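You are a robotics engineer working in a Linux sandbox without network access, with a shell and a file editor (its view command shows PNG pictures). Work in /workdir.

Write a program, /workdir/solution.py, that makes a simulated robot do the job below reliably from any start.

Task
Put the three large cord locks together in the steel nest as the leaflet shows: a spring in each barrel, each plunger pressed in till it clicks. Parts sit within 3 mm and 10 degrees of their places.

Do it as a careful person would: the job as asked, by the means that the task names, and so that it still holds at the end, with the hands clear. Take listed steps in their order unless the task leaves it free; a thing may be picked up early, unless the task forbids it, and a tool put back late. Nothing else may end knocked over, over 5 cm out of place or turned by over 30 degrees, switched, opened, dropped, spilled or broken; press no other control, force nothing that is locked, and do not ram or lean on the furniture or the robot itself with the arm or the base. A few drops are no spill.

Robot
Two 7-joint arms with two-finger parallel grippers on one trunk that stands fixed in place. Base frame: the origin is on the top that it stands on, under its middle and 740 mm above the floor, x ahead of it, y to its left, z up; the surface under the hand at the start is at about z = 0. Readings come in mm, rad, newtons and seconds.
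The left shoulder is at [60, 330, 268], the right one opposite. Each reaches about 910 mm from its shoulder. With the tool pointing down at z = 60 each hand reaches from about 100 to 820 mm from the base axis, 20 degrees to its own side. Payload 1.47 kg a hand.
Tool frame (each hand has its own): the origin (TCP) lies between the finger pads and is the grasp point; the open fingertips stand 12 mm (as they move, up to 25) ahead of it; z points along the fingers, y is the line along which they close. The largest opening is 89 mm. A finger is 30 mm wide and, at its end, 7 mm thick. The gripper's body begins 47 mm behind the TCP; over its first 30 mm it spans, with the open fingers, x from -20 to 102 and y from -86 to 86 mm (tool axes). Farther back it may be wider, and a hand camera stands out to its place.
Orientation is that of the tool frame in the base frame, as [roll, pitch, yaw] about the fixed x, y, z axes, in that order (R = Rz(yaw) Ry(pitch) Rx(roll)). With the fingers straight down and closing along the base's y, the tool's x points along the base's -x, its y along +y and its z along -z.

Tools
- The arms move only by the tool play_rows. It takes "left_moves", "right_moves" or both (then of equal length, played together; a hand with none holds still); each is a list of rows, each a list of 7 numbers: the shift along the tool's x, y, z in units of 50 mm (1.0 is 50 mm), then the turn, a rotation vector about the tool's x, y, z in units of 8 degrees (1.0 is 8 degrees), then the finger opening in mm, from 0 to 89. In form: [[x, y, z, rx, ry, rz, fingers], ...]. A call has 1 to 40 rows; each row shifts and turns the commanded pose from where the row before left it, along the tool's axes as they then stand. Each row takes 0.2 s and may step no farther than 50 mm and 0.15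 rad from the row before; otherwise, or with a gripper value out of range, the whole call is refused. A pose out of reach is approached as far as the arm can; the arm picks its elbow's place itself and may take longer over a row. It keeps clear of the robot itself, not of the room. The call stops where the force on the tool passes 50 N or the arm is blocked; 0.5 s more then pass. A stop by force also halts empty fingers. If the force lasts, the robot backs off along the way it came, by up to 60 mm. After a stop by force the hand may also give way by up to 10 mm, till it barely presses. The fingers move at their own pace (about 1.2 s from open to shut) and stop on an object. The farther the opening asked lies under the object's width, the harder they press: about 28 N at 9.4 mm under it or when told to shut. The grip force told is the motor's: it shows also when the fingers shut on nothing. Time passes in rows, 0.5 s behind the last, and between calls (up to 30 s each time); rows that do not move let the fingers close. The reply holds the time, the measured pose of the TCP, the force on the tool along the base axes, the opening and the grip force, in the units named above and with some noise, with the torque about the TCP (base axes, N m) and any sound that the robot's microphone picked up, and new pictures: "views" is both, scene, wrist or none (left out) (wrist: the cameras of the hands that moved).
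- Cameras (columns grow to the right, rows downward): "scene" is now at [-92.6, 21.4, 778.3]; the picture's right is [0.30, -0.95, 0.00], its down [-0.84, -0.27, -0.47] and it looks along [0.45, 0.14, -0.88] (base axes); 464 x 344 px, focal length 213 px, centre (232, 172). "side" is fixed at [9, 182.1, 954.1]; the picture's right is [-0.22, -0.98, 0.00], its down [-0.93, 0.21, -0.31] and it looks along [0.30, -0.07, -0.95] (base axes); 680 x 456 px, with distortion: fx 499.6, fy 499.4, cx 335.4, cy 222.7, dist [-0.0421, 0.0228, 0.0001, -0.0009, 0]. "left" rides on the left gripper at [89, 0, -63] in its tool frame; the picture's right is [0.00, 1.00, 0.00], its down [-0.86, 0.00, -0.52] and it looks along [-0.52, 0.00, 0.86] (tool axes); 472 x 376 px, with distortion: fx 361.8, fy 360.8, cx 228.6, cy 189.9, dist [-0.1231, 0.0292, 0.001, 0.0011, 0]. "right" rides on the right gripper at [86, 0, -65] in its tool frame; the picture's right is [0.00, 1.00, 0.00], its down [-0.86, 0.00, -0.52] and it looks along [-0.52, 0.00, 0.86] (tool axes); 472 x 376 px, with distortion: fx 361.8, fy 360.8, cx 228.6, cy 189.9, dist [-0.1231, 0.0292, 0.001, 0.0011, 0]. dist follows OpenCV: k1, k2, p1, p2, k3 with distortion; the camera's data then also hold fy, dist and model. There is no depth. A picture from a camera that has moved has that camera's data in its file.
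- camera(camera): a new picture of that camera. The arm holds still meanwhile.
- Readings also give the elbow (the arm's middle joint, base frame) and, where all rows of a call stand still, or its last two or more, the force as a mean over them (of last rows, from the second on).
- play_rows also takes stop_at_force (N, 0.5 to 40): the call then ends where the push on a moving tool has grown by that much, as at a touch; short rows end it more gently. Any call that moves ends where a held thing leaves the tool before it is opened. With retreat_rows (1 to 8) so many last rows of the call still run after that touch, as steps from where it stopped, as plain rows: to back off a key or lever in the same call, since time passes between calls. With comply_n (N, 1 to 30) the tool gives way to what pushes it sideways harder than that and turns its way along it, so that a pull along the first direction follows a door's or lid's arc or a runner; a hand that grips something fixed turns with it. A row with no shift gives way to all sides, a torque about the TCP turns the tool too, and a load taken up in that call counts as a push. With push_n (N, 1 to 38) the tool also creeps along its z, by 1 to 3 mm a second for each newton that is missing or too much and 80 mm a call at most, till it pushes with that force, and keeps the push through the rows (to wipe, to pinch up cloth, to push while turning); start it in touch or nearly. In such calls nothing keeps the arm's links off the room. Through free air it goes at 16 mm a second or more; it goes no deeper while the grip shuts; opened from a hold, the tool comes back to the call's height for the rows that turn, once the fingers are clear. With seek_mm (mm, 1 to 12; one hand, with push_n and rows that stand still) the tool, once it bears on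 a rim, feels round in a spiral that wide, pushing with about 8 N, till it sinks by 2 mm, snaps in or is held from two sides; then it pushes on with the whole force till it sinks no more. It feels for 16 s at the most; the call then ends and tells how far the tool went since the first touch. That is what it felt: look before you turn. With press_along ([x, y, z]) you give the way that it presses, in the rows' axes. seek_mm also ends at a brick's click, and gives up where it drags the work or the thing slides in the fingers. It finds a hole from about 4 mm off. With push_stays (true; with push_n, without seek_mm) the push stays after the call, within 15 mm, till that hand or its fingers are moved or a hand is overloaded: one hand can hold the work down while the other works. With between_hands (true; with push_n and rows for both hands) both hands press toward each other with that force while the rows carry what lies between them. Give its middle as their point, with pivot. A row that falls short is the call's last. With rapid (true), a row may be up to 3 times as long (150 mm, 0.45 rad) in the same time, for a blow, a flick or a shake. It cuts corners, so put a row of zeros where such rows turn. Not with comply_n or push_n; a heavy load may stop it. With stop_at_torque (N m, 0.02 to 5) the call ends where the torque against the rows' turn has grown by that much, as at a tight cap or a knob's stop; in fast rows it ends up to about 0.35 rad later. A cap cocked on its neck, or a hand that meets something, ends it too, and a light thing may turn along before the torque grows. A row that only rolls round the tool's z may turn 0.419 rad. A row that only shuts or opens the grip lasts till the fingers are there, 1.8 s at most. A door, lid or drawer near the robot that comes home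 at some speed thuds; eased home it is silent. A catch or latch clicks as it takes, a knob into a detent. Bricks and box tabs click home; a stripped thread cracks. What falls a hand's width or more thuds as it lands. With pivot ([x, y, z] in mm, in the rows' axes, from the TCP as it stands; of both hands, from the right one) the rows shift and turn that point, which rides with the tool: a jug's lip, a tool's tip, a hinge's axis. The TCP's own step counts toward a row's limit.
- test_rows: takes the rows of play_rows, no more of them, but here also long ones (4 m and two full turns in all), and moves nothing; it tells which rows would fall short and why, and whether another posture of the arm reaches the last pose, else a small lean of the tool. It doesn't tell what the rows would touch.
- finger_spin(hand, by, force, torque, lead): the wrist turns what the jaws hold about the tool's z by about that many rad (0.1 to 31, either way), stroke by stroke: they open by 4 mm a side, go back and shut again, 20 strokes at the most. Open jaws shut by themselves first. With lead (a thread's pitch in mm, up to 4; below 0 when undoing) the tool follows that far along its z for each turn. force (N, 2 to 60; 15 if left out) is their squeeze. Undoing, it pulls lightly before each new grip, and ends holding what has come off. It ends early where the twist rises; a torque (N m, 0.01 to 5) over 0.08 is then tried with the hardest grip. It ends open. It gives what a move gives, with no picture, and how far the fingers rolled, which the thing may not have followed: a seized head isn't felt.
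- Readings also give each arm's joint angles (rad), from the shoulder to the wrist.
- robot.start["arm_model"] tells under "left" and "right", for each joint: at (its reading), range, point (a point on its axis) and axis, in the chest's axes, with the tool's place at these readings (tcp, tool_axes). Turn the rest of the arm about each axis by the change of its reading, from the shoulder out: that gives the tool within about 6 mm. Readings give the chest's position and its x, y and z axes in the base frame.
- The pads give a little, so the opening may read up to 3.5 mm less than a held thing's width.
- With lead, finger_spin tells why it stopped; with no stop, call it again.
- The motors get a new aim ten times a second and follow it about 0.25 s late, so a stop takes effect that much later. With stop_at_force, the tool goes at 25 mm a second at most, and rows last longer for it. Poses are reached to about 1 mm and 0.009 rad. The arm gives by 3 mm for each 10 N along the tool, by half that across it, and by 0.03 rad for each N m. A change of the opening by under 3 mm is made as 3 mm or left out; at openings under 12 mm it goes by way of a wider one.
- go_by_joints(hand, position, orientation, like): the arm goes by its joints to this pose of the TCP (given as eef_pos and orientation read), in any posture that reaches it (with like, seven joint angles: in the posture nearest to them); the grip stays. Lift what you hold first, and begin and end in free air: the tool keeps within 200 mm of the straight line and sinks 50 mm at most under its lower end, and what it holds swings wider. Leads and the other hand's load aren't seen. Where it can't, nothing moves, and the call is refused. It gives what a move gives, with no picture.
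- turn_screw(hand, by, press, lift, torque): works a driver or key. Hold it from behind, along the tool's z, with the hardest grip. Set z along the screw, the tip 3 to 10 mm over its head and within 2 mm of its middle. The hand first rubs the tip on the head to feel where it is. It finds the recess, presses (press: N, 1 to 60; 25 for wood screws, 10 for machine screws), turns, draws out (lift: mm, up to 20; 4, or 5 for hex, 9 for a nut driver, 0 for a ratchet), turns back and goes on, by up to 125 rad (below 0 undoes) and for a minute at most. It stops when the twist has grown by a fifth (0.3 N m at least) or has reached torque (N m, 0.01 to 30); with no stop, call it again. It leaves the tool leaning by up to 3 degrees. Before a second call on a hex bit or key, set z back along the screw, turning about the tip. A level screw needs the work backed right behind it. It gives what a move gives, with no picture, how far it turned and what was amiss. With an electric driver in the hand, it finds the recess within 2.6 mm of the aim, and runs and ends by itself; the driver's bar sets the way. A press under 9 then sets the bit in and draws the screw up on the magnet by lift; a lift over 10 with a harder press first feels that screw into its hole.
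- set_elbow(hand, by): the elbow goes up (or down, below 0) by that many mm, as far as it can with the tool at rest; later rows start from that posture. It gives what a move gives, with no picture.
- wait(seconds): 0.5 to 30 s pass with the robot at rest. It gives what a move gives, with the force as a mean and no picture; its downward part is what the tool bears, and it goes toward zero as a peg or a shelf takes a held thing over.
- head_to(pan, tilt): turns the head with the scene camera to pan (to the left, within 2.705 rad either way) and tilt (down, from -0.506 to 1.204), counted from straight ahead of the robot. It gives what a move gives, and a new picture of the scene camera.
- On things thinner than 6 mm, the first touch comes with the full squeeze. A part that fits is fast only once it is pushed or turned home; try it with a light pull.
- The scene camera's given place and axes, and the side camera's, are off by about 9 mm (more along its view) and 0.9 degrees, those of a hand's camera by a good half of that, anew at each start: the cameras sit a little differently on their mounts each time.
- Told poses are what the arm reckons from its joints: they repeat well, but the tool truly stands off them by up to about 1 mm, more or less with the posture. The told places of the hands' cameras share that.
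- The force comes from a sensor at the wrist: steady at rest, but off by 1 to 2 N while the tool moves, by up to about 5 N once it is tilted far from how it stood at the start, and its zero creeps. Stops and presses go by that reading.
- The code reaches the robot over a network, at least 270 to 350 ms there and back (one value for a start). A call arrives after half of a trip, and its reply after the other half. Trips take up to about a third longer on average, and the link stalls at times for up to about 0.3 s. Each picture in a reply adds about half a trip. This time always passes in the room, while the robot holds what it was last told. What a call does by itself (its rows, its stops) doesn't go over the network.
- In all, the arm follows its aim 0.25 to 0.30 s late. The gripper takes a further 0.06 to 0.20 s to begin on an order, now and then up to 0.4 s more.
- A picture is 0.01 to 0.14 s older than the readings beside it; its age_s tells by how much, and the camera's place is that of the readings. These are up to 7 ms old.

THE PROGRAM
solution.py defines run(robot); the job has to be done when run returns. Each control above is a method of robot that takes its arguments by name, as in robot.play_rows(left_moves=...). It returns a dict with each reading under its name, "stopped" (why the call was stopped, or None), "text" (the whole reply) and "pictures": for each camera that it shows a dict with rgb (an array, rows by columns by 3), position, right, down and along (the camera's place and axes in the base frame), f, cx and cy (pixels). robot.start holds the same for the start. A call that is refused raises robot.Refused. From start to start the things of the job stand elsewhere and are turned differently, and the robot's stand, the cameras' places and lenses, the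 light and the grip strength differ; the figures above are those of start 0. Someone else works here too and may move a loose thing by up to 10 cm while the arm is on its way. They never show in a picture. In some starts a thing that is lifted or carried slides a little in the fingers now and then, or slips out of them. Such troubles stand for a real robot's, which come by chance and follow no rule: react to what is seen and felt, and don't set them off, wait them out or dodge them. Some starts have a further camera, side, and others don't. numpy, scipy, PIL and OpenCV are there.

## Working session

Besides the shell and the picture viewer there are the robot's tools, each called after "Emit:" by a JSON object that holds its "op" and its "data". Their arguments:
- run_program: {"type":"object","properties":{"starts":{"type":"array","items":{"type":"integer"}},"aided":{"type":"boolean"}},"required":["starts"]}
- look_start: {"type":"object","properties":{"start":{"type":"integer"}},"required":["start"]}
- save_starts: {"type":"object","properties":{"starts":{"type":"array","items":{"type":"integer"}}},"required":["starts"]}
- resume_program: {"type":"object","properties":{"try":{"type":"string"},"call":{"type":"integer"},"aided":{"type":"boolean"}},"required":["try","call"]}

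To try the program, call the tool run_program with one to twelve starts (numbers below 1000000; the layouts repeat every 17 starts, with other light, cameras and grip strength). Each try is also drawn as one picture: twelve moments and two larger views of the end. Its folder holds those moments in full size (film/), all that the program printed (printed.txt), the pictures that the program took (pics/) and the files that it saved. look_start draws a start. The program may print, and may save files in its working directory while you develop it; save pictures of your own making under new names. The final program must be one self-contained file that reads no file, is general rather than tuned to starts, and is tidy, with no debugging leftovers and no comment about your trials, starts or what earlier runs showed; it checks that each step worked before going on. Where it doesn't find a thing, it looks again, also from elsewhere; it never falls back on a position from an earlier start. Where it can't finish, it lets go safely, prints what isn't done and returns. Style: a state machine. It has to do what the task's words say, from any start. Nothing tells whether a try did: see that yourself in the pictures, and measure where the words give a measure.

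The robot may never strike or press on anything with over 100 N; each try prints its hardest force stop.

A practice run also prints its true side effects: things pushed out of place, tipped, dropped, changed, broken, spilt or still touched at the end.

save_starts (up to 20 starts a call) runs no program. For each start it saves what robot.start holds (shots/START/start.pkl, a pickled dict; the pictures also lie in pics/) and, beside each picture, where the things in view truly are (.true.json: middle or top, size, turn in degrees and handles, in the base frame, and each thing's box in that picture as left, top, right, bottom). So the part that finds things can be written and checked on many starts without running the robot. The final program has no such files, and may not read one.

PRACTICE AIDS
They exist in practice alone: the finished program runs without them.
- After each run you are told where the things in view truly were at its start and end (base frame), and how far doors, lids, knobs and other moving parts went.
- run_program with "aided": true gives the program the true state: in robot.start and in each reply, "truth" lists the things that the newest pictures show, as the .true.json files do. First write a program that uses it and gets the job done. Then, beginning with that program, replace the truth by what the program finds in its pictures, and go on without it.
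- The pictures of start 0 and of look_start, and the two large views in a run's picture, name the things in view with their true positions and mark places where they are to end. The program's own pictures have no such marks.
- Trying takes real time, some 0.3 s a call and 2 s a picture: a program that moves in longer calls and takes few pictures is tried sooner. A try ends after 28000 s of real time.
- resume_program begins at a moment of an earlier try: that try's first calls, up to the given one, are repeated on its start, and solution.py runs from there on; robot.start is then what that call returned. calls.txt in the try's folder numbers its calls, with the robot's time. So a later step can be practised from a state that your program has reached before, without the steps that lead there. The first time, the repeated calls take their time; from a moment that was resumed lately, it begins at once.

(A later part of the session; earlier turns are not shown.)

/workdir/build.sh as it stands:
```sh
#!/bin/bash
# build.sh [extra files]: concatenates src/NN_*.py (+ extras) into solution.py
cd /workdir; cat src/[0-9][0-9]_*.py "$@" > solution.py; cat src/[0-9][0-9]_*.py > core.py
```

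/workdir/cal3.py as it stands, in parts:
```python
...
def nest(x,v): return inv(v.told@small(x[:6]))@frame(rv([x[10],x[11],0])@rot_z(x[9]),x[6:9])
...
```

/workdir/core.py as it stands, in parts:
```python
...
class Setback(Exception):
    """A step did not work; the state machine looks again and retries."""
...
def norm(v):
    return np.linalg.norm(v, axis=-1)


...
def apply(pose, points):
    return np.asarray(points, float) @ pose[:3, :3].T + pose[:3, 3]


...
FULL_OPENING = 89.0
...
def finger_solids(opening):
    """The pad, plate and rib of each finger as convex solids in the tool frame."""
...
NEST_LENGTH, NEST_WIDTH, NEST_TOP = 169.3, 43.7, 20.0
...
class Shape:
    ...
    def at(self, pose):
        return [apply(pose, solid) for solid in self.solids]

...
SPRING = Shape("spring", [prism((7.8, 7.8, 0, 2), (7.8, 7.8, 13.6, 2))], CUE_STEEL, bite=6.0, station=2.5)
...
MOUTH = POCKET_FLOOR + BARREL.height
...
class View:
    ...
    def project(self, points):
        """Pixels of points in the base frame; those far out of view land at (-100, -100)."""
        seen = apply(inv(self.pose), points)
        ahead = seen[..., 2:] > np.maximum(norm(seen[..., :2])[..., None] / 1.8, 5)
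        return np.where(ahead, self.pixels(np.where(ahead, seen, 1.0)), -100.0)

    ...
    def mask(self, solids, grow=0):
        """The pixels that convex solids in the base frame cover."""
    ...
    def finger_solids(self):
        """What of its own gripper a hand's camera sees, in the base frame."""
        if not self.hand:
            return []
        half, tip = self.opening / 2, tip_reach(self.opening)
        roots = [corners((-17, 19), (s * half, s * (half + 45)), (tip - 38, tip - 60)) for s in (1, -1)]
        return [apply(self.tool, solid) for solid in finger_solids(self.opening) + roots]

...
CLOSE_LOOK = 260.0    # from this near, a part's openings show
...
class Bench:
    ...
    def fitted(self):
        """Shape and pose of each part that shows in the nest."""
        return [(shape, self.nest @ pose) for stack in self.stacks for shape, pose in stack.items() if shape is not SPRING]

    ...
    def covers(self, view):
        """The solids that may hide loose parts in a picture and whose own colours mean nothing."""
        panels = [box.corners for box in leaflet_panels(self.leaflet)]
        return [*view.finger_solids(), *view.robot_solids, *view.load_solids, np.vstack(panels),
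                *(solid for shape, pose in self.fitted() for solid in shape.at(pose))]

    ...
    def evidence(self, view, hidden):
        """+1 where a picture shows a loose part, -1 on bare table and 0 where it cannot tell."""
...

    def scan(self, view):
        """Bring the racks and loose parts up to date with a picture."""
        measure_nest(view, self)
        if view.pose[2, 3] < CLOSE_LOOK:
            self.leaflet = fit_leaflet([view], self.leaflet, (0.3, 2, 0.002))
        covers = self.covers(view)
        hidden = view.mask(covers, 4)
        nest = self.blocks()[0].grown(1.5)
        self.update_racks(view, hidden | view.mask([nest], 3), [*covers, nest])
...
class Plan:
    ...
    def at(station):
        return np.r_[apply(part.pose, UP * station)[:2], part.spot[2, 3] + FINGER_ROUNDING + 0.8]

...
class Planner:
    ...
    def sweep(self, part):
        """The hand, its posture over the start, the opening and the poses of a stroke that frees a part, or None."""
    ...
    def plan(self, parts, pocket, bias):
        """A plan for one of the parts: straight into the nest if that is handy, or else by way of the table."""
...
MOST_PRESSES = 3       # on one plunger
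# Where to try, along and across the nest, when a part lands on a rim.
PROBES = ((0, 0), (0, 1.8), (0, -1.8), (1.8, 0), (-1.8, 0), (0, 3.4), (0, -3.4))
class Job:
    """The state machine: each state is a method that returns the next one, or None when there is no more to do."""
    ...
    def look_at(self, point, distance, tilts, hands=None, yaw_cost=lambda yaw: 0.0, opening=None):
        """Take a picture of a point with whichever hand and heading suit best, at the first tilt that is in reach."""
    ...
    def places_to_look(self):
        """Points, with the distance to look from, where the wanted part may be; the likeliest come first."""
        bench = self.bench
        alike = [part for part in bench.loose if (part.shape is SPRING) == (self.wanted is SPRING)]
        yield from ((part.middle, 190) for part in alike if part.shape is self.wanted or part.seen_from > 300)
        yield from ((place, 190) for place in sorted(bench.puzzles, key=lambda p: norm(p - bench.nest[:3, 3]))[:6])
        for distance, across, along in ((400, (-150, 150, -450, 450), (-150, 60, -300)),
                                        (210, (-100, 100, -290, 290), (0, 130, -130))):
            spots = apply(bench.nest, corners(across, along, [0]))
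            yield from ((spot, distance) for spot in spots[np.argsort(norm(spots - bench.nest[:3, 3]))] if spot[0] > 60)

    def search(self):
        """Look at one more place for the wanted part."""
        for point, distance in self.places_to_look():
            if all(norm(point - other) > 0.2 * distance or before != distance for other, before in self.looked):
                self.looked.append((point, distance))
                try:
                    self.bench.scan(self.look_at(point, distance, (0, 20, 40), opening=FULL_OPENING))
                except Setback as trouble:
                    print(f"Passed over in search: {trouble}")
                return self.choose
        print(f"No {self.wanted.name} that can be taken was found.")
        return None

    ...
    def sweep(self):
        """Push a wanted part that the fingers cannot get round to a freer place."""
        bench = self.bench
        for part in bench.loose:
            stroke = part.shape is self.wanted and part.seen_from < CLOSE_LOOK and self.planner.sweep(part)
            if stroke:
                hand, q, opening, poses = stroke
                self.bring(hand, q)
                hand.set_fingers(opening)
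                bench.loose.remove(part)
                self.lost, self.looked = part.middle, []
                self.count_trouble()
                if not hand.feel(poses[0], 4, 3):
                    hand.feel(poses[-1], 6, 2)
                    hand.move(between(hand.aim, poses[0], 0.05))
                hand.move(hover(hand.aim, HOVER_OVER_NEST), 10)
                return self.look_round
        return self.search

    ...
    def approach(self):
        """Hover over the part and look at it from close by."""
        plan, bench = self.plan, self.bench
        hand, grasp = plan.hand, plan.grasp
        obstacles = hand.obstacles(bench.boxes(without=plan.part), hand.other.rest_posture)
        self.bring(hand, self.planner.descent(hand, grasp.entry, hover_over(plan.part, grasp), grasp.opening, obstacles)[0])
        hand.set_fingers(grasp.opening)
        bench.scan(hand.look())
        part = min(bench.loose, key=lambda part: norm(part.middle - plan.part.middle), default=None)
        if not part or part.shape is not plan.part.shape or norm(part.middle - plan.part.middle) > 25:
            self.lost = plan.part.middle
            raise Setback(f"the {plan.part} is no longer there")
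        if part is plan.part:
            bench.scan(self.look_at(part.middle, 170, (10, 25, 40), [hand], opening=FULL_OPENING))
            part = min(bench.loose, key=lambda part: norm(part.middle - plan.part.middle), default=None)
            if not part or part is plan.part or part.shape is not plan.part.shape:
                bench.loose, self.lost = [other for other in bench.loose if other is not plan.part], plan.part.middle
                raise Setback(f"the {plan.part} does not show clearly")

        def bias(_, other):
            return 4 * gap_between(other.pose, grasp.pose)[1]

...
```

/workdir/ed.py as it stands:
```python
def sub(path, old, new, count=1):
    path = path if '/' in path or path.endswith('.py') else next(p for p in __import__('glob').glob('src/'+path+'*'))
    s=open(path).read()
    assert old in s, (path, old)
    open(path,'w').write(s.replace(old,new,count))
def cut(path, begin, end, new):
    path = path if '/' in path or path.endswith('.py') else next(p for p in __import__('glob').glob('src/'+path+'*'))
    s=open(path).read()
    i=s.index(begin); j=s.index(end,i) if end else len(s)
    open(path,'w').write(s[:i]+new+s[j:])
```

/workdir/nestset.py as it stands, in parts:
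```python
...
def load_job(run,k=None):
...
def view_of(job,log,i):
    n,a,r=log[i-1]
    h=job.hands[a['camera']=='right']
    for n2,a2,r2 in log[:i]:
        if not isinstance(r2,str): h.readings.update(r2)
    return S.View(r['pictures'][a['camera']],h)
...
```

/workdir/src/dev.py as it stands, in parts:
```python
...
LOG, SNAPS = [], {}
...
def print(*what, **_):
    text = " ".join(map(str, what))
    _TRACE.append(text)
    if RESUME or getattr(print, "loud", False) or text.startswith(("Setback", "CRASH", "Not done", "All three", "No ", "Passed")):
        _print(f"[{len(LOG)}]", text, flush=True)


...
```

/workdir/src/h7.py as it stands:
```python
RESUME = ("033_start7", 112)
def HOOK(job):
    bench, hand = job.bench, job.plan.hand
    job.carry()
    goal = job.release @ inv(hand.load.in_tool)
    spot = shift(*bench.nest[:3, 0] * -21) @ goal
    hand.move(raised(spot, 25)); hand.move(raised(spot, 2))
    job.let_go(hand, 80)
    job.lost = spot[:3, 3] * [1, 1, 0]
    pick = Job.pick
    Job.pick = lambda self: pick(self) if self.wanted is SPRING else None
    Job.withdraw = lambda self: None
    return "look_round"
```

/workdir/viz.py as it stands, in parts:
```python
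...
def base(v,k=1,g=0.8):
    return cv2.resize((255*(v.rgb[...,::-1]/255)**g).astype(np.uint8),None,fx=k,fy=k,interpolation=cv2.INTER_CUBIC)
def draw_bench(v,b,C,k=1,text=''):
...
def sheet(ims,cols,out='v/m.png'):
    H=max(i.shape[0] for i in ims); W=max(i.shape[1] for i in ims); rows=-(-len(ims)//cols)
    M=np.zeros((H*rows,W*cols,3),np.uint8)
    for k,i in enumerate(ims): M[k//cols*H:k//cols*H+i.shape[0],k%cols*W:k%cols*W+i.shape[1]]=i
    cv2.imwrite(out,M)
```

```bash
cd /workdir && cat > t41.py <<'E'
from nestset import *
import viz,cv2,sys
run='runs/'+sys.argv[1]
start,log=pickle.load(open(f'{run}/log.pkl','rb'))
snaps=pickle.load(open(f'{run}/snaps.pkl','rb'))
ims=[]
for c in map(int,sys.argv[2:]):
    if log[c-1][0]!='camera': print(c,'no camera'); continue
    job=load_job(run,max(k for k in snaps if k<c)); b=job.bench
    v=view_of(job,log,c)
    print(c,[(t['centre'],t['tilt'],t['yaw']) for t in log[c-1][2]['truth'] if 'spring' in t['name']])
    b.scan(v)
    print('  ',[str(p) for p in b.loose if p.shape is S.SPRING],b.puzzles)
    k=3
    im=viz.draw_bench(v,b,vars(S),k,str(c)); raw=viz.base(v,k)
    ev=b.evidence(v,v.mask(b.covers(v),4)); e=cv2.cvtColor(cv2.resize((127+127*ev).astype(np.uint8),None,fx=k,fy=k,interpolation=0),8)
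    cc=(v.project(S.apply(b.nest,(21,0,25)))*k).astype(int); x0,y0=np.clip(cc-150,0,np.array(im.shape[1::-1])-300)
    ims.append(np.vstack([a[y0:y0+300,x0:x0+300] for a in (raw,im,e)]))
viz.sheet(ims,6)
E
python3 - <<'E'
import pickle
s,l=pickle.load(open('/workdir/runs/036_start7/log.pkl','rb'))
print([k+1 for k,e in enumerate(l) if e[0]=='camera' and k>112])
E
python3 t41.py 036_start7 122 125 128 131 133 135
```

```text
[114, 122, 125, 128, 131, 133, 135, 137, 139, 142, 147, 150, 153, 156, 158, 160, 162, 164, 166, 168, 170, 172, 174, 177, 179, 182, 184, 187, 189]
122 [([358.0, 168.0, 17.0], 0, -115.0), ([359.0, 125.0, 17.0], 0, 142.0), ([367.0, 112.0, 24.0], 90, -47.0)]
   ['spring (upright) at (369, 114)'] []
125 [([359.0, 125.0, 17.0], 0, 142.0), ([367.0, 112.0, 24.0], 90, -47.0)]
   ['spring (upright) at (369, 114)'] []
128 [([358.0, 168.0, 17.0], 0, -115.0), ([359.0, 125.0, 17.0], 0, 142.0), ([367.0, 112.0, 24.0], 90, -47.0)]
   ['spring (upright) at (369, 114)'] []
131 [([358.0, 168.0, 17.0], 0, -115.0), ([359.0, 125.0, 17.0], 0, 142.0), ([367.0, 112.0, 24.0], 90, -47.0)]
   ['spring (flat) at (367, 111)'] []
133 [([358.0, 168.0, 17.0], 0, -115.0), ([359.0, 125.0, 17.0], 0, 142.0), ([367.0, 112.0, 24.0], 90, -47.0)]
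   ['spring (flat) at (367, 112)'] []
135 [([367.0, 112.0, 24.0], 90, -47.0)]
   ['spring (flat) at (367, 112)'] []
```

View /workdir/v/m.png

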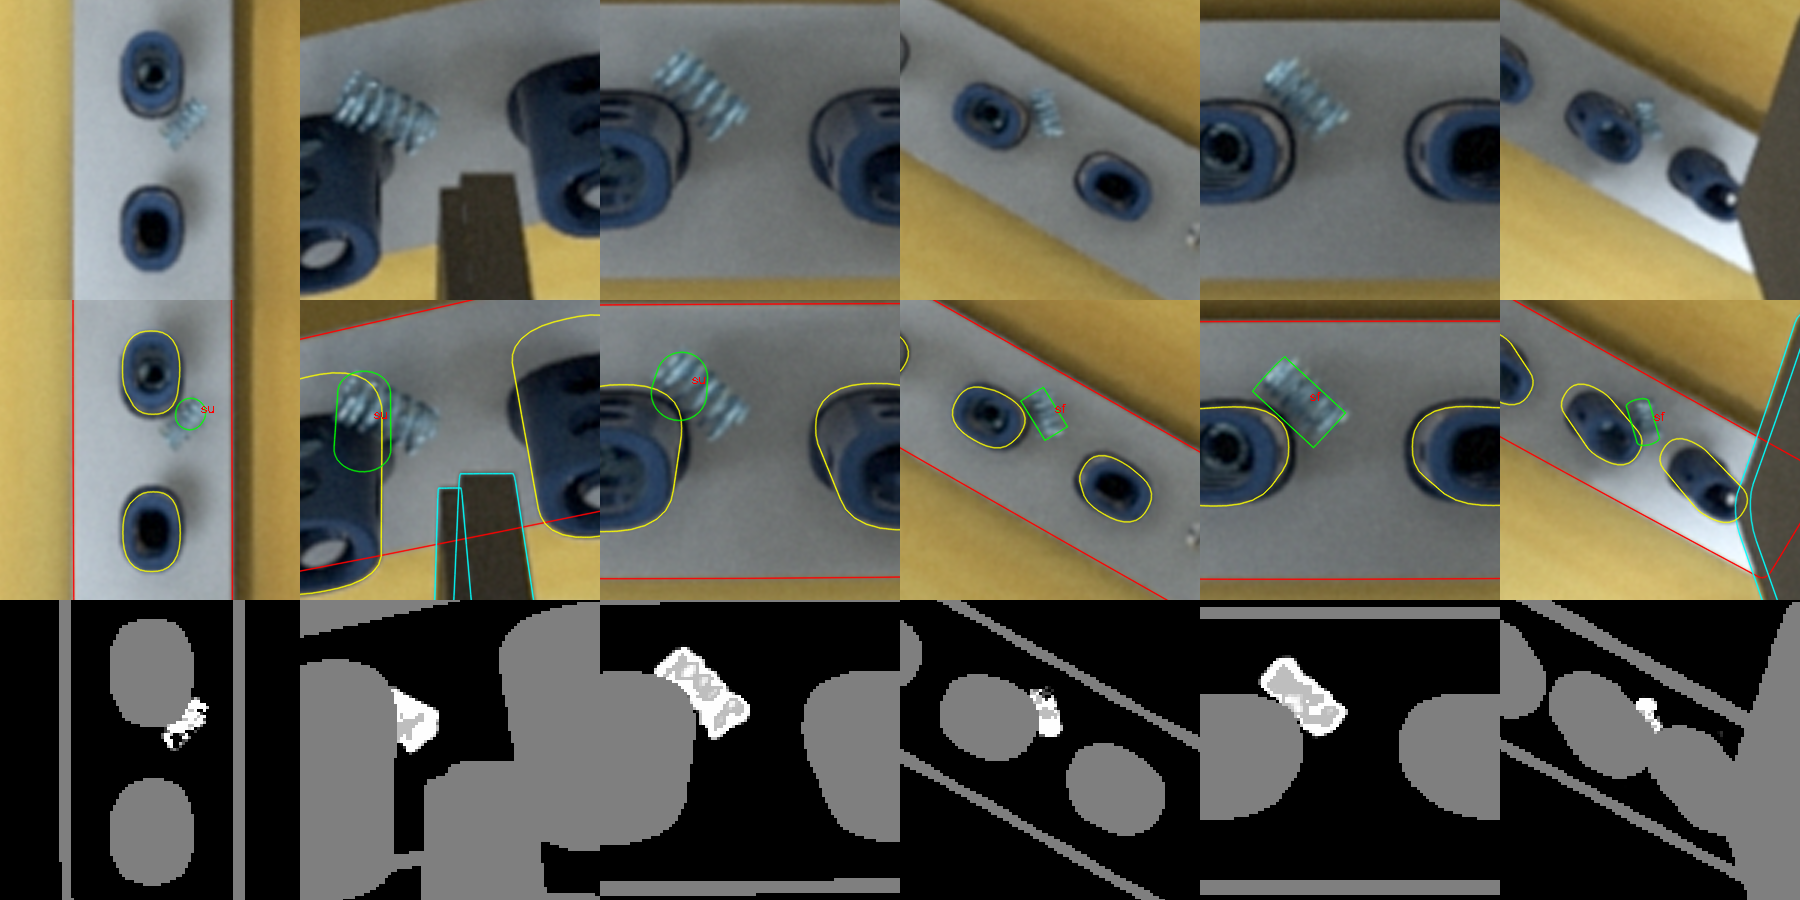

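```bash
cd /workdir && cat > p5.py <<'E'
from ed import *
sub('50','''        return [*view.finger_solids(), *view.robot_solids, *view.load_solids, np.vstack(panels),
                *(solid for shape, pose in self.fitted() for solid in shape.at(pose))]''',
'''        lowest = (-np.inf, -np.inf, self.nest[2, 3] + NEST_TOP)
        return [*view.finger_solids(), *view.robot_solids, *view.load_solids, np.vstack(panels),
                *(np.maximum(solid, lowest) for shape, pose in self.fitted() for solid in shape.at(pose))]''')
sub('50','''    def scan(self, view):''','''    def part_like(self, old):
        """The loose part of the same kind at about the place of an earlier sighting, or None."""
        part = min(self.loose, key=lambda part: norm(part.middle - old.middle), default=None)
        return part if part and part.shape is old.shape and norm(part.middle - old.middle) < 25 else None

    def scan(self, view):''')
cut('80','''        part = min(bench.loose, key=lambda part: norm(part.middle - plan.part.middle), default=None)
        if not part or part.shape''','''        def bias(_, other):''','''        if plan.part in bench.loose:
            view = self.look_at(plan.part.middle, 170, (10, 25, 40), [hand], opening=FULL_OPENING)
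            bench.loose.remove(plan.part)
            bench.scan(view)
        part = bench.part_like(plan.part)
        if not part:
            self.lost = plan.part.middle
            raise Setback(f"the {plan.part} is not seen there any more")

''')
sub('80','''    def search(self):''','''    def has_looked(self, point, distance):
        return any(norm(point - other) < 0.2 * distance and before == distance for other, before in self.looked)

    def search(self):''')
sub('80','''            if all(norm(point - other) > 0.2 * distance or before != distance for other, before in self.looked):''','''            if not self.has_looked(point, distance):''')
sub('80','part.shape is self.wanted and part.seen_from < CLOSE_LOOK and self.planner.sweep(part)','part.shape is self.wanted and self.has_looked(part.middle, INSPECTION) and self.planner.sweep(part)')
sub('80','(part.middle, 190) for','(part.middle, INSPECTION) for')
sub('80','(place, 190) for','(place, INSPECTION) for')
sub('80','''# Where to try''','''INSPECTION = 190.0     # the distance from which a doubtful thing is looked at
# Where to try''')
E
python3 p5.py && ./build.sh src/dev.py src/h7.py
```

```text
(no output)
```

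Emit:
{"op": "resume_program", "data": {"try": "033_start7", "call": 112, "aided": true}}

```text
start 7: the program ran to its end; ended at 339 s after 60 calls; force stops 0; side effects: none; picture: runs/037_start7/film.png
truly, at the start (base frame, mm): large lock barrel middle [470.0, 303.0, 18.0], turned 24.0 degrees; large lock barrel middle [320.0, 236.0, 18.0], turned 10.0 degrees; large lock spring middle [447.0, -59.0, 7.0], turned -125.0 degrees; large lock barrel middle [221.0, 221.0, 18.0], turned -55.0 degrees; large lock spring middle [429.0, -84.0, 7.0], turned -33.0 degrees; large lock plunger middle [449.0, 187.0, 6.0], turned 66.0 degrees; large lock plunger middle [245.0, 163.0, 6.0], turned -48.0 degrees; large lock plunger middle [465.0, -180.0, 6.0], turned -154.0 degrees; barrel rack middle [368.0, 315.0, 9.0], turned -90.0 degrees; plunger rack middle [368.0, -65.0, 9.0], turned -90.0 degrees; leaflet middle [627.0, 178.0, 133.0], turned -90.0 degrees
truly, at the end (base frame, mm): large lock barrel middle [358.0, 83.0, 24.0], turned -90.0 degrees; large lock spring middle [358.0, 168.0, 17.0], turned -115.0 degrees; large lock barrel middle [358.0, 125.0, 24.0], turned -90.0 degrees; large lock spring middle [359.0, 125.0, 17.0], turned 142.0 degrees; large lock barrel middle [358.0, 167.0, 24.0], turned -90.0 degrees; large lock spring middle [359.0, 83.0, 17.0], turned -23.0 degrees; large lock plunger middle [449.0, 187.0, 6.0], turned 66.0 degrees; large lock plunger middle [245.0, 163.0, 6.0], turned -48.0 degrees; plunger rack middle [368.0, -65.0, 9.0], turned -90.0 degrees; barrel rack middle [368.0, 315.0, 9.0], turned -90.0 degrees; leaflet middle [627.0, 178.0, 133.0], turned -90.0 degrees
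[112] == carry call 112 t=215
[114] nest [-0.08  0.02 -0.18]
[119] == look_round call 119 t=226
[122] == sweep call 122 t=230
[122] == search call 122 t=230
[124] == sweep call 124 t=233
[132] == look_round call 132 t=258
[135] == approach call 135 t=261 left spring (flat) at (418, 98) cost 2.9/0.0 tilt 0 STAGED pocket 2
[138] == take call 138 t=271
[143] grip 7.8 1.0 [ 0.04 -0.17 -1.04] [ 0.   0.  -0.1]
[144] == carry call 144 t=285
[146] == set_down call 146 t=288
[148] set down at [-0.03 -0.44  0.86]
[151] == approach call 151 t=298 left spring (flat) at (448, 95) cost 2.5/0.3 tilt 63 pocket 2
[155] == take call 155 t=306
[160] grip 8.1 1.2 [ 1.03 -0.05 -0.75] [ 0.3 -0.1  0.1]
[161] == carry call 161 t=320
[164] nest [ 0.57 -0.2  -0.04]
[164] == insert call 164 t=325
[166] insert False [-0.02 -0.58  0.1 ] [-0.1  0.1  0.5]
[166] == leave_in_place call 166 t=330
[169] == check_spring call 169 t=334
[172] bore (np.float32(0.10000001), array([0. , 0.5, 0. ]))
[172] == put_away call 172 t=338
[172] Not done: cord lock 1 has no plunger.
[172] Not done: cord lock 2 has no plunger.
[172] Not done: cord lock 3 has no plunger.
```

```bash
cd /workdir && cat > src/h8.py <<'E'
_pick = Job.pick
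def pick(self):
    if self.wanted is SPRING and not getattr(self, "bores_seen", False):
        self.bores_seen = True
        for pocket in (0, 2):
            view = self.look_at(self.bench.pocket(pocket, MOUTH)[:3, 3], 165, (0, 6), [self.active], opening=60)
            print("empty bore", pocket, len(LOG))
    return _pick(self)
Job.pick = pick
E
./build.sh src/dev.py src/h8.py
```

```text
(no output)
```

Emit:
{"op": "run_program", "data": {"starts": [103,109,112,116,118,104,106,107,114,102,105,108], "aided": true}}

```text
start 103: the program ran to its end; ended at 743 s after 387 calls; force stops 0; side effects: none; picture: runs/038_start103/film.png
truly, at the start (base frame, mm): large lock barrel middle [210.0, 85.0, 18.0], turned -123.0 degrees; large lock barrel middle [159.0, -127.0, 18.0], turned -19.0 degrees; large lock barrel middle [120.0, 51.0, 18.0], turned 155.0 degrees; large lock spring middle [346.0, -380.0, 7.0], turned 33.0 degrees; large lock plunger middle [334.0, 31.0, 6.0], turned 153.0 degrees; large lock plunger middle [346.0, -219.0, 6.0], turned -141.0 degrees; large lock plunger middle [216.0, -55.0, 6.0], turned -106.0 degrees; leaflet middle [496.0, -208.0, 133.0], turned -89.0 degrees; barrel rack middle [268.0, 15.0, 9.0], turned -90.0 degrees; plunger rack middle [268.0, -365.0, 9.0], turned -90.0 degrees
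truly, at the end (base frame, mm): large lock barrel middle [258.0, -217.0, 24.0], turned -90.0 degrees; large lock barrel middle [258.0, -133.0, 24.0], turned 90.0 degrees; large lock spring middle [258.0, -217.0, 17.0], turned 133.0 degrees; large lock barrel middle [258.0, -175.0, 24.0], turned 90.0 degrees; large lock plunger middle [258.0, -133.0, 40.0], turned -89.0 degrees; large lock plunger middle [258.0, -175.0, 40.0], turned -90.0 degrees; large lock plunger middle [258.0, -217.0, 40.0], turned -92.0 degrees
[118] Setback in carry: the barrel has slipped out
[387] All three cord locks are together.

start 109: the program ran to its end; ended at 450 s after 245 calls; force stops 0; side effects: none; picture: runs/038_start109/film.png
truly, at the start (base frame, mm): large lock barrel middle [470.0, 303.0, 18.0], turned 24.0 degrees; large lock barrel middle [320.0, 236.0, 18.0], turned 10.0 degrees; large lock spring middle [447.0, -59.0, 7.0], turned -125.0 degrees; large lock barrel middle [221.0, 221.0, 18.0], turned -55.0 degrees; large lock spring middle [429.0, -84.0, 7.0], turned -33.0 degrees; large lock plunger middle [449.0, 187.0, 6.0], turned 66.0 degrees; large lock plunger middle [245.0, 163.0, 6.0], turned -48.0 degrees; large lock plunger middle [465.0, -180.0, 6.0], turned -154.0 degrees; plunger rack middle [368.0, -65.0, 9.0], turned -90.0 degrees; barrel rack middle [368.0, 315.0, 9.0], turned -90.0 degrees; leaflet middle [627.0, 178.0, 133.0], turned -90.0 degrees
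truly, at the end (base frame, mm): large lock barrel middle [358.0, 83.0, 24.0], turned -90.0 degrees; large lock barrel middle [358.0, 125.0, 24.0], turned -89.0 degrees; large lock barrel middle [358.0, 167.0, 24.0], turned -90.0 degrees; large lock plunger middle [358.0, 83.0, 40.0], turned -90.0 degrees; large lock plunger middle [358.0, 125.0, 40.0], turned -88.0 degrees; large lock plunger middle [358.0, 167.0, 40.0], turned -84.0 degrees; plunger rack middle [368.0, -65.0, 9.0], turned -90.0 degrees
[245] All three cord locks are together.

start 112: the program ran to its end; ended at 620 s after 367 calls; force stops 0; side effects: none; picture: runs/038_start112/film.png
truly, at the start (base frame, mm): large lock barrel middle [409.0, -67.0, 18.0], turned -3.0 degrees; large lock spring middle [643.0, -331.0, 7.0], turned 154.0 degrees; large lock barrel middle [315.0, -248.0, 18.0], turned 66.0 degrees; large lock spring middle [443.0, -218.0, 7.0], turned 120.0 degrees; large lock barrel middle [108.0, 26.0, 18.0], turned 76.0 degrees; large lock spring middle [574.0, -242.0, 7.0], turned 136.0 degrees; large lock plunger middle [500.0, -146.0, 6.0], turned 0.0 degrees; large lock plunger middle [282.0, -93.0, 6.0], turned 92.0 degrees; large lock plunger middle [434.0, -377.0, 6.0], turned 52.0 degrees; leaflet middle [597.0, 9.0, 133.0], turned -46.0 degrees; barrel rack middle [250.0, -12.0, 9.0], turned -45.0 degrees; plunger rack middle [518.0, -281.0, 9.0], turned -45.0 degrees
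truly, at the end (base frame, mm): large lock barrel middle [347.0, -123.0, 24.0], turned -45.0 degrees; large lock spring middle [377.0, -154.0, 17.0], turned -74.0 degrees; large lock barrel middle [377.0, -153.0, 24.0], turned 135.0 degrees; large lock spring middle [406.0, -183.0, 17.0], turned 110.0 degrees; large lock barrel middle [407.0, -183.0, 24.0], turned 135.0 degrees; large lock plunger middle [347.0, -123.0, 40.0], turned -45.0 degrees; large lock plunger middle [407.0, -183.0, 40.0], turned -43.0 degrees; large lock plunger middle [377.0, -153.0, 40.0], turned -45.0 degrees
[112] Setback in insert: the barrel does not go in
[162] Setback in insert: the barrel does not go in
[367] All three cord locks are together.

start 116: the program ran to its end; ended at 532 s after 306 calls; force stops 0; side effects: none; picture: runs/038_start116/film.png
truly, at the start (base frame, mm): large lock barrel middle [423.0, -102.0, 18.0], turned 57.0 degrees; large lock spring middle [288.0, -138.0, 7.0], turned 162.0 degrees; large lock barrel middle [235.0, 77.0, 18.0], turned 81.0 degrees; large lock spring middle [408.0, -185.0, 13.0], turned 42.0 degrees; large lock barrel middle [212.0, -121.0, 18.0], turned 20.0 degrees; large lock spring middle [467.0, -130.0, 7.0], turned -158.0 degrees; large lock plunger middle [346.0, -67.0, 6.0], turned 153.0 degrees; large lock plunger middle [583.0, -370.0, 6.0], turned 146.0 degrees; large lock plunger middle [309.0, -194.0, 6.0], turned 45.0 degrees; leaflet middle [549.0, 23.0, 133.0], turned -45.0 degrees; barrel rack middle [250.0, -12.0, 9.0], turned -45.0 degrees; plunger rack middle [518.0, -281.0, 9.0], turned -45.0 degrees
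truly, at the end (base frame, mm): large lock barrel middle [347.0, -124.0, 24.0], turned 135.0 degrees; large lock spring middle [348.0, -123.0, 17.0], turned 106.0 degrees; large lock barrel middle [407.0, -183.0, 24.0], turned 135.0 degrees; large lock spring middle [407.0, -183.0, 17.0], turned 11.0 degrees; large lock barrel middle [377.0, -153.0, 24.0], turned 135.0 degrees; large lock spring middle [377.0, -153.0, 17.0], turned 179.0 degrees; large lock plunger middle [407.0, -183.0, 40.0], turned -45.0 degrees; large lock plunger middle [347.0, -124.0, 40.0], turned -45.0 degrees
[306] All three cord locks are together.

start 118: the program ran to its end; ended at 1094 s after 459 calls; force stops 0; side effects: none; picture: runs/038_start118/film.png
truly, at the start (base frame, mm): large lock barrel middle [130.0, -117.0, 18.0], turned 125.0 degrees; large lock spring middle [323.0, -528.0, 7.0], turned -3.0 degrees; large lock barrel middle [207.0, -250.0, 18.0], turned -71.0 degrees; large lock spring middle [382.0, -260.0, 7.0], turned -58.0 degrees; large lock barrel middle [442.0, -5.0, 18.0], turned -54.0 degrees; large lock spring middle [371.0, -174.0, 7.0], turned -19.0 degrees; large lock plunger middle [230.0, -498.0, 6.0], turned 105.0 degrees; large lock plunger middle [367.0, -325.0, 6.0], turned 95.0 degrees; large lock plunger middle [168.0, -304.0, 6.0], turned 131.0 degrees; barrel rack middle [318.0, -35.0, 9.0], turned -90.0 degrees; leaflet middle [535.0, -313.0, 133.0], turned -82.0 degrees; plunger rack middle [318.0, -415.0, 9.0], turned -90.0 degrees
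truly, at the end (base frame, mm): large lock barrel middle [308.0, -183.0, 24.0], turned 90.0 degrees; large lock barrel middle [308.0, -267.0, 24.0], turned -89.0 degrees; large lock barrel middle [308.0, -225.0, 24.0], turned -90.0 degrees; large lock plunger middle [308.0, -225.0, 40.0], turned -91.0 degrees; large lock plunger middle [308.0, -183.0, 40.0], turned -88.0 degrees; large lock plunger middle [231.0, -132.0, 15.0], turned 89.0 degrees
[34] Setback in insert: the barrel has slipped out
[196] Setback in carry: the plunger has slipped out
[305] Setback in sweep: the right hand did not arrive: it fell short
[343] Setback in sweep: the right hand did not arrive: it fell short
[383] Setback in sweep: the right hand did not arrive: it fell short
[459] Not done: cord lock 3 has no plunger.

start 104: the program ran to its end; ended at 649 s after 345 calls; force stops 1, the hardest at 50 N; side effects: none; picture: runs/038_start104/film.png
truly, at the start (base frame, mm): large lock barrel middle [304.0, -249.0, 18.0], turned 25.0 degrees; large lock spring middle [518.0, -169.0, 7.0], turned 115.0 degrees; large lock barrel middle [360.0, -91.0, 18.0], turned -13.0 degrees; large lock spring middle [460.0, -356.0, 7.0], turned -64.0 degrees; large lock barrel middle [194.0, -78.0, 18.0], turned 25.0 degrees; large lock spring middle [404.0, -119.0, 7.0], turned -66.0 degrees; large lock plunger middle [374.0, -286.0, 6.0], turned -110.0 degrees; large lock plunger middle [607.0, -268.0, 6.0], turned -163.0 degrees; large lock plunger middle [273.0, -120.0, 6.0], turned 59.0 degrees; leaflet middle [566.0, -9.0, 133.0], turned -42.0 degrees; barrel rack middle [250.0, -12.0, 9.0], turned -45.0 degrees; plunger rack middle [518.0, -281.0, 9.0], turned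 -45.0 degrees
truly, at the end (base frame, mm): large lock barrel middle [377.0, -153.0, 24.0], turned 135.0 degrees; large lock spring middle [407.0, -183.0, 17.0], turned 45.0 degrees; large lock barrel middle [347.0, -124.0, 24.0], turned -45.0 degrees; large lock spring middle [377.0, -153.0, 17.0], turned 76.0 degrees; large lock barrel middle [407.0, -183.0, 24.0], turned 135.0 degrees; large lock plunger middle [377.0, -153.0, 40.0], turned -41.0 degrees; large lock plunger middle [347.0, -124.0, 40.0], turned -46.0 degrees; large lock plunger middle [407.0, -183.0, 40.0], turned -48.0 degrees
[112] Setback in take: the spring has slipped out
[148] Setback in carry: the spring has slipped out
[188] Setback in take: the fingers did not close on the spring (upright) at (316, -216)
[190] Setback in recover: the right hand did not arrive: stopped in row 3 (right hand): the held thing left the tool; the commanded pose is now the measured one
[207] Setback in take: the fingers did not close on the spring (upright) at (317, -214)
[345] All three cord locks are together.

start 106: the program ran to its end; ended at 502 s after 207 calls; force stops 0; side effects: none; picture: runs/038_start106/film.png
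truly, at the start (base frame, mm): large lock barrel middle [356.0, -184.0, 18.0], turned -87.0 degrees; large lock barrel middle [181.0, 124.0, 18.0], turned -179.0 degrees; large lock barrel middle [163.0, -186.0, 18.0], turned -164.0 degrees; large lock plunger middle [208.0, -10.0, 6.0], turned -180.0 degrees; large lock plunger middle [201.0, -160.0, 6.0], turned 171.0 degrees; large lock plunger middle [191.0, -271.0, 6.0], turned -113.0 degrees; leaflet middle [494.0, -207.0, 133.0], turned -94.0 degrees; plunger rack middle [268.0, -365.0, 9.0], turned -90.0 degrees; barrel rack middle [268.0, 15.0, 9.0], turned -90.0 degrees
truly, at the end (base frame, mm): large lock barrel middle [258.0, -175.0, 24.0], turned -90.0 degrees; large lock spring middle [125.0, -257.0, 7.0], turned -94.0 degrees; large lock barrel middle [258.0, -217.0, 24.0], turned -90.0 degrees; large lock barrel middle [258.0, -133.0, 24.0], turned -91.0 degrees; large lock plunger middle [208.0, -10.0, 6.0], turned -180.0 degrees; large lock plunger middle [201.0, -160.0, 6.0], turned 171.0 degrees; large lock plunger middle [191.0, -271.0, 6.0], turned -113.0 degrees
[123] Setback in take: the fingers did not close on the spring (upright) at (177, -331)
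[127] Passed over in search: no hand can look at (124, -256)
[137] Passed over in search: no hand can look at (527, 3)
[155] Passed over in search: the right hand did not arrive: it fell short
[182] Passed over in search: no hand can look at (129, -274)
[205] No spring that can be taken was found.
[207] Not done: cord lock 1 has no plunger.
[207] Not done: cord lock 2 has no plunger.
[207] Not done: cord lock 3 has no spring, no plunger.

start 107: the program ran to its end; ended at 554 s after 297 calls; force stops 0; side effects: none; picture: runs/038_start107/film.png
truly, at the start (base frame, mm): large lock barrel middle [252.0, 440.0, 18.0], turned -104.0 degrees; large lock barrel middle [194.0, 271.0, 18.0], turned 84.0 degrees; large lock spring middle [322.0, 198.0, 7.0], turned 51.0 degrees; large lock barrel middle [447.0, 341.0, 18.0], turned -33.0 degrees; large lock plunger middle [300.0, 125.0, 6.0], turned -26.0 degrees; large lock plunger middle [194.0, 83.0, 6.0], turned -59.0 degrees; large lock plunger middle [166.0, -40.0, 6.0], turned 170.0 degrees; leaflet middle [506.0, 95.0, 133.0], turned -92.0 degrees; plunger rack middle [268.0, -65.0, 9.0], turned -90.0 degrees; barrel rack middle [268.0, 315.0, 9.0], turned -90.0 degrees
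truly, at the end (base frame, mm): large lock barrel middle [258.0, 83.0, 24.0], turned 90.0 degrees; large lock barrel middle [258.0, 167.0, 24.0], turned 90.0 degrees; large lock barrel middle [258.0, 125.0, 24.0], turned -90.0 degrees; large lock plunger middle [258.0, 125.0, 40.0], turned -90.0 degrees; large lock plunger middle [258.0, 83.0, 40.0], turned -90.0 degrees; large lock plunger middle [258.0, 167.0, 40.0], turned -91.0 degrees; plunger rack middle [268.0, -65.0, 9.0], turned -90.0 degrees
[2] Setback in survey: no free way for the right arm
[33] Setback in take: the fingers did not close on the barrel (upright) at (193, 272)
[142] Setback in approach: the spring (flat) at (248, 438) is not seen there any more
[297] All three cord locks are together.

start 114: the program ran to its end; ended at 511 s after 268 calls; force stops 0; side effects: none; picture: runs/038_start114/film.png
truly, at the start (base frame, mm): large lock barrel middle [499.0, 457.0, 18.0], turned -131.0 degrees; large lock spring middle [282.0, 195.0, 7.0], turned -143.0 degrees; large lock barrel middle [307.0, 337.0, 18.0], turned 116.0 degrees; large lock spring middle [435.0, -197.0, 7.0], turned 166.0 degrees; large lock barrel middle [281.0, 125.0, 18.0], turned 144.0 degrees; large lock spring middle [449.0, -154.0, 7.0], turned 166.0 degrees; large lock plunger middle [457.0, 206.0, 6.0], turned 42.0 degrees; large lock plunger middle [323.0, 67.0, 6.0], turned 9.0 degrees; large lock plunger middle [438.0, 130.0, 6.0], turned 37.0 degrees; leaflet middle [608.0, 82.0, 133.0], turned -92.0 degrees; plunger rack middle [410.0, -89.0, 9.0], turned -67.0 degrees; barrel rack middle [368.0, 315.0, 9.0], turned -90.0 degrees
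truly, at the end (base frame, mm): large lock barrel middle [358.0, 83.0, 24.0], turned 90.0 degrees; large lock barrel middle [358.0, 125.0, 24.0], turned 90.0 degrees; large lock spring middle [358.0, 126.0, 17.0], turned -104.0 degrees; large lock barrel middle [358.0, 167.0, 24.0], turned 90.0 degrees; large lock plunger middle [358.0, 83.0, 40.0], turned -90.0 degrees; large lock plunger middle [358.0, 125.0, 40.0], turned -90.0 degrees; large lock plunger middle [358.0, 167.0, 40.0], turned -92.0 degrees; plunger rack middle [409.0, -89.0, 9.0], turned -66.0 degrees
[84] Setback in take: the fingers did not close on the spring (upright) at (283, 195)
[268] All three cord locks are together.

start 102: the program ran to its end; ended at 444 s after 251 calls; force stops 0; side effects: none; picture: runs/038_start102/film.png
truly, at the start (base frame, mm): large lock barrel middle [296.0, 327.0, 18.0], turned 49.0 degrees; large lock spring middle [434.0, 88.0, 7.0], turned 46.0 degrees; large lock barrel middle [451.0, 184.0, 18.0], turned -175.0 degrees; large lock barrel middle [299.0, 83.0, 18.0], turned 155.0 degrees; large lock plunger middle [232.0, 188.0, 6.0], turned 7.0 degrees; large lock plunger middle [442.0, 247.0, 6.0], turned -54.0 degrees; large lock plunger middle [220.0, -154.0, 6.0], turned 104.0 degrees; leaflet middle [609.0, 96.0, 133.0], turned -85.0 degrees; plunger rack middle [368.0, -65.0, 9.0], turned -90.0 degrees; barrel rack middle [368.0, 315.0, 9.0], turned -90.0 degrees
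truly, at the end (base frame, mm): large lock barrel middle [358.0, 83.0, 24.0], turned -90.0 degrees; large lock spring middle [358.0, 168.0, 17.0], turned -40.0 degrees; large lock barrel middle [358.0, 125.0, 24.0], turned 90.0 degrees; large lock barrel middle [358.0, 167.0, 24.0], turned -90.0 degrees; large lock spring middle [358.0, 125.0, 17.0], turned 55.0 degrees; large lock plunger middle [358.0, 167.0, 40.0], turned 90.0 degrees; large lock plunger middle [358.0, 83.0, 40.0], turned 92.0 degrees; large lock plunger middle [358.0, 125.0, 40.0], turned 90.0 degrees; plunger rack middle [368.0, -65.0, 9.0], turned -90.0 degrees
[100] Setback in take: the fingers did not close on the spring (upright) at (250, 62)
[251] All three cord locks are together.

start 105: the program ran to its end; ended at 494 s after 275 calls; force stops 0; side effects: none; picture: runs/038_start105/film.png
truly, at the start (base frame, mm): large lock barrel middle [261.0, -151.0, 18.0], turned -155.0 degrees; large lock spring middle [481.0, -383.0, 7.0], turned 108.0 degrees; large lock barrel middle [379.0, -41.0, 18.0], turned -158.0 degrees; large lock spring middle [502.0, -151.0, 7.0], turned 25.0 degrees; large lock barrel middle [454.0, -146.0, 18.0], turned 154.0 degrees; large lock spring middle [654.0, -272.0, 7.0], turned 32.0 degrees; large lock plunger middle [378.0, -347.0, 6.0], turned -147.0 degrees; large lock plunger middle [387.0, -264.0, 6.0], turned -152.0 degrees; large lock plunger middle [326.0, -156.0, 6.0], turned -33.0 degrees; leaflet middle [569.0, 26.0, 133.0], turned -44.0 degrees; plunger rack middle [518.0, -281.0, 9.0], turned -45.0 degrees; barrel rack middle [250.0, -12.0, 9.0], turned -45.0 degrees
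truly, at the end (base frame, mm): large lock barrel middle [407.0, -183.0, 24.0], turned -46.0 degrees; large lock barrel middle [377.0, -154.0, 24.0], turned -46.0 degrees; large lock spring middle [347.0, -123.0, 17.0], turned -27.0 degrees; large lock barrel middle [347.0, -124.0, 24.0], turned 135.0 degrees; large lock spring middle [406.0, -183.0, 17.0], turned -25.0 degrees; large lock plunger middle [377.0, -154.0, 40.0], turned 133.0 degrees; large lock plunger middle [407.0, -183.0, 40.0], turned -47.0 degrees; large lock plunger middle [347.0, -124.0, 40.0], turned -45.0 degrees
[146] Setback in carry: the plunger has slipped out
[275] All three cord locks are together.

start 108: the program ran to its end; ended at 435 s after 256 calls; force stops 0; side effects: none; picture: runs/038_start108/film.png
truly, at the start (base frame, mm): large lock barrel middle [385.0, -102.0, 18.0], turned 85.0 degrees; large lock barrel middle [317.0, -168.0, 18.0], turned 157.0 degrees; large lock spring middle [568.0, -319.0, 7.0], turned 102.0 degrees; large lock barrel middle [413.0, -355.0, 18.0], turned -27.0 degrees; large lock spring middle [397.0, -66.0, 7.0], turned 150.0 degrees; large lock plunger middle [299.0, -231.0, 6.0], turned -126.0 degrees; large lock plunger middle [468.0, -97.0, 6.0], turned -51.0 degrees; large lock plunger middle [355.0, -23.0, 6.0], turned 20.0 degrees; leaflet middle [587.0, 0.0, 133.0], turned -41.0 degrees; barrel rack middle [250.0, -12.0, 9.0], turned -45.0 degrees; plunger rack middle [568.0, -256.0, 9.0], turned -26.0 degrees
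truly, at the end (base frame, mm): large lock barrel middle [347.0, -124.0, 24.0], turned 135.0 degrees; large lock barrel middle [377.0, -153.0, 24.0], turned 135.0 degrees; large lock spring middle [407.0, -183.0, 17.0], turned 142.0 degrees; large lock barrel middle [407.0, -183.0, 24.0], turned -45.0 degrees; large lock spring middle [348.0, -124.0, 17.0], turned 106.0 degrees; large lock plunger middle [347.0, -124.0, 40.0], turned -43.0 degrees; large lock plunger middle [407.0, -183.0, 40.0], turned -45.0 degrees; large lock plunger middle [377.0, -153.0, 40.0], turned -44.0 degrees
[174] Setback in take: the fingers did not close on the plunger (flat) at (356, -22)
[256] All three cord locks are together.
```

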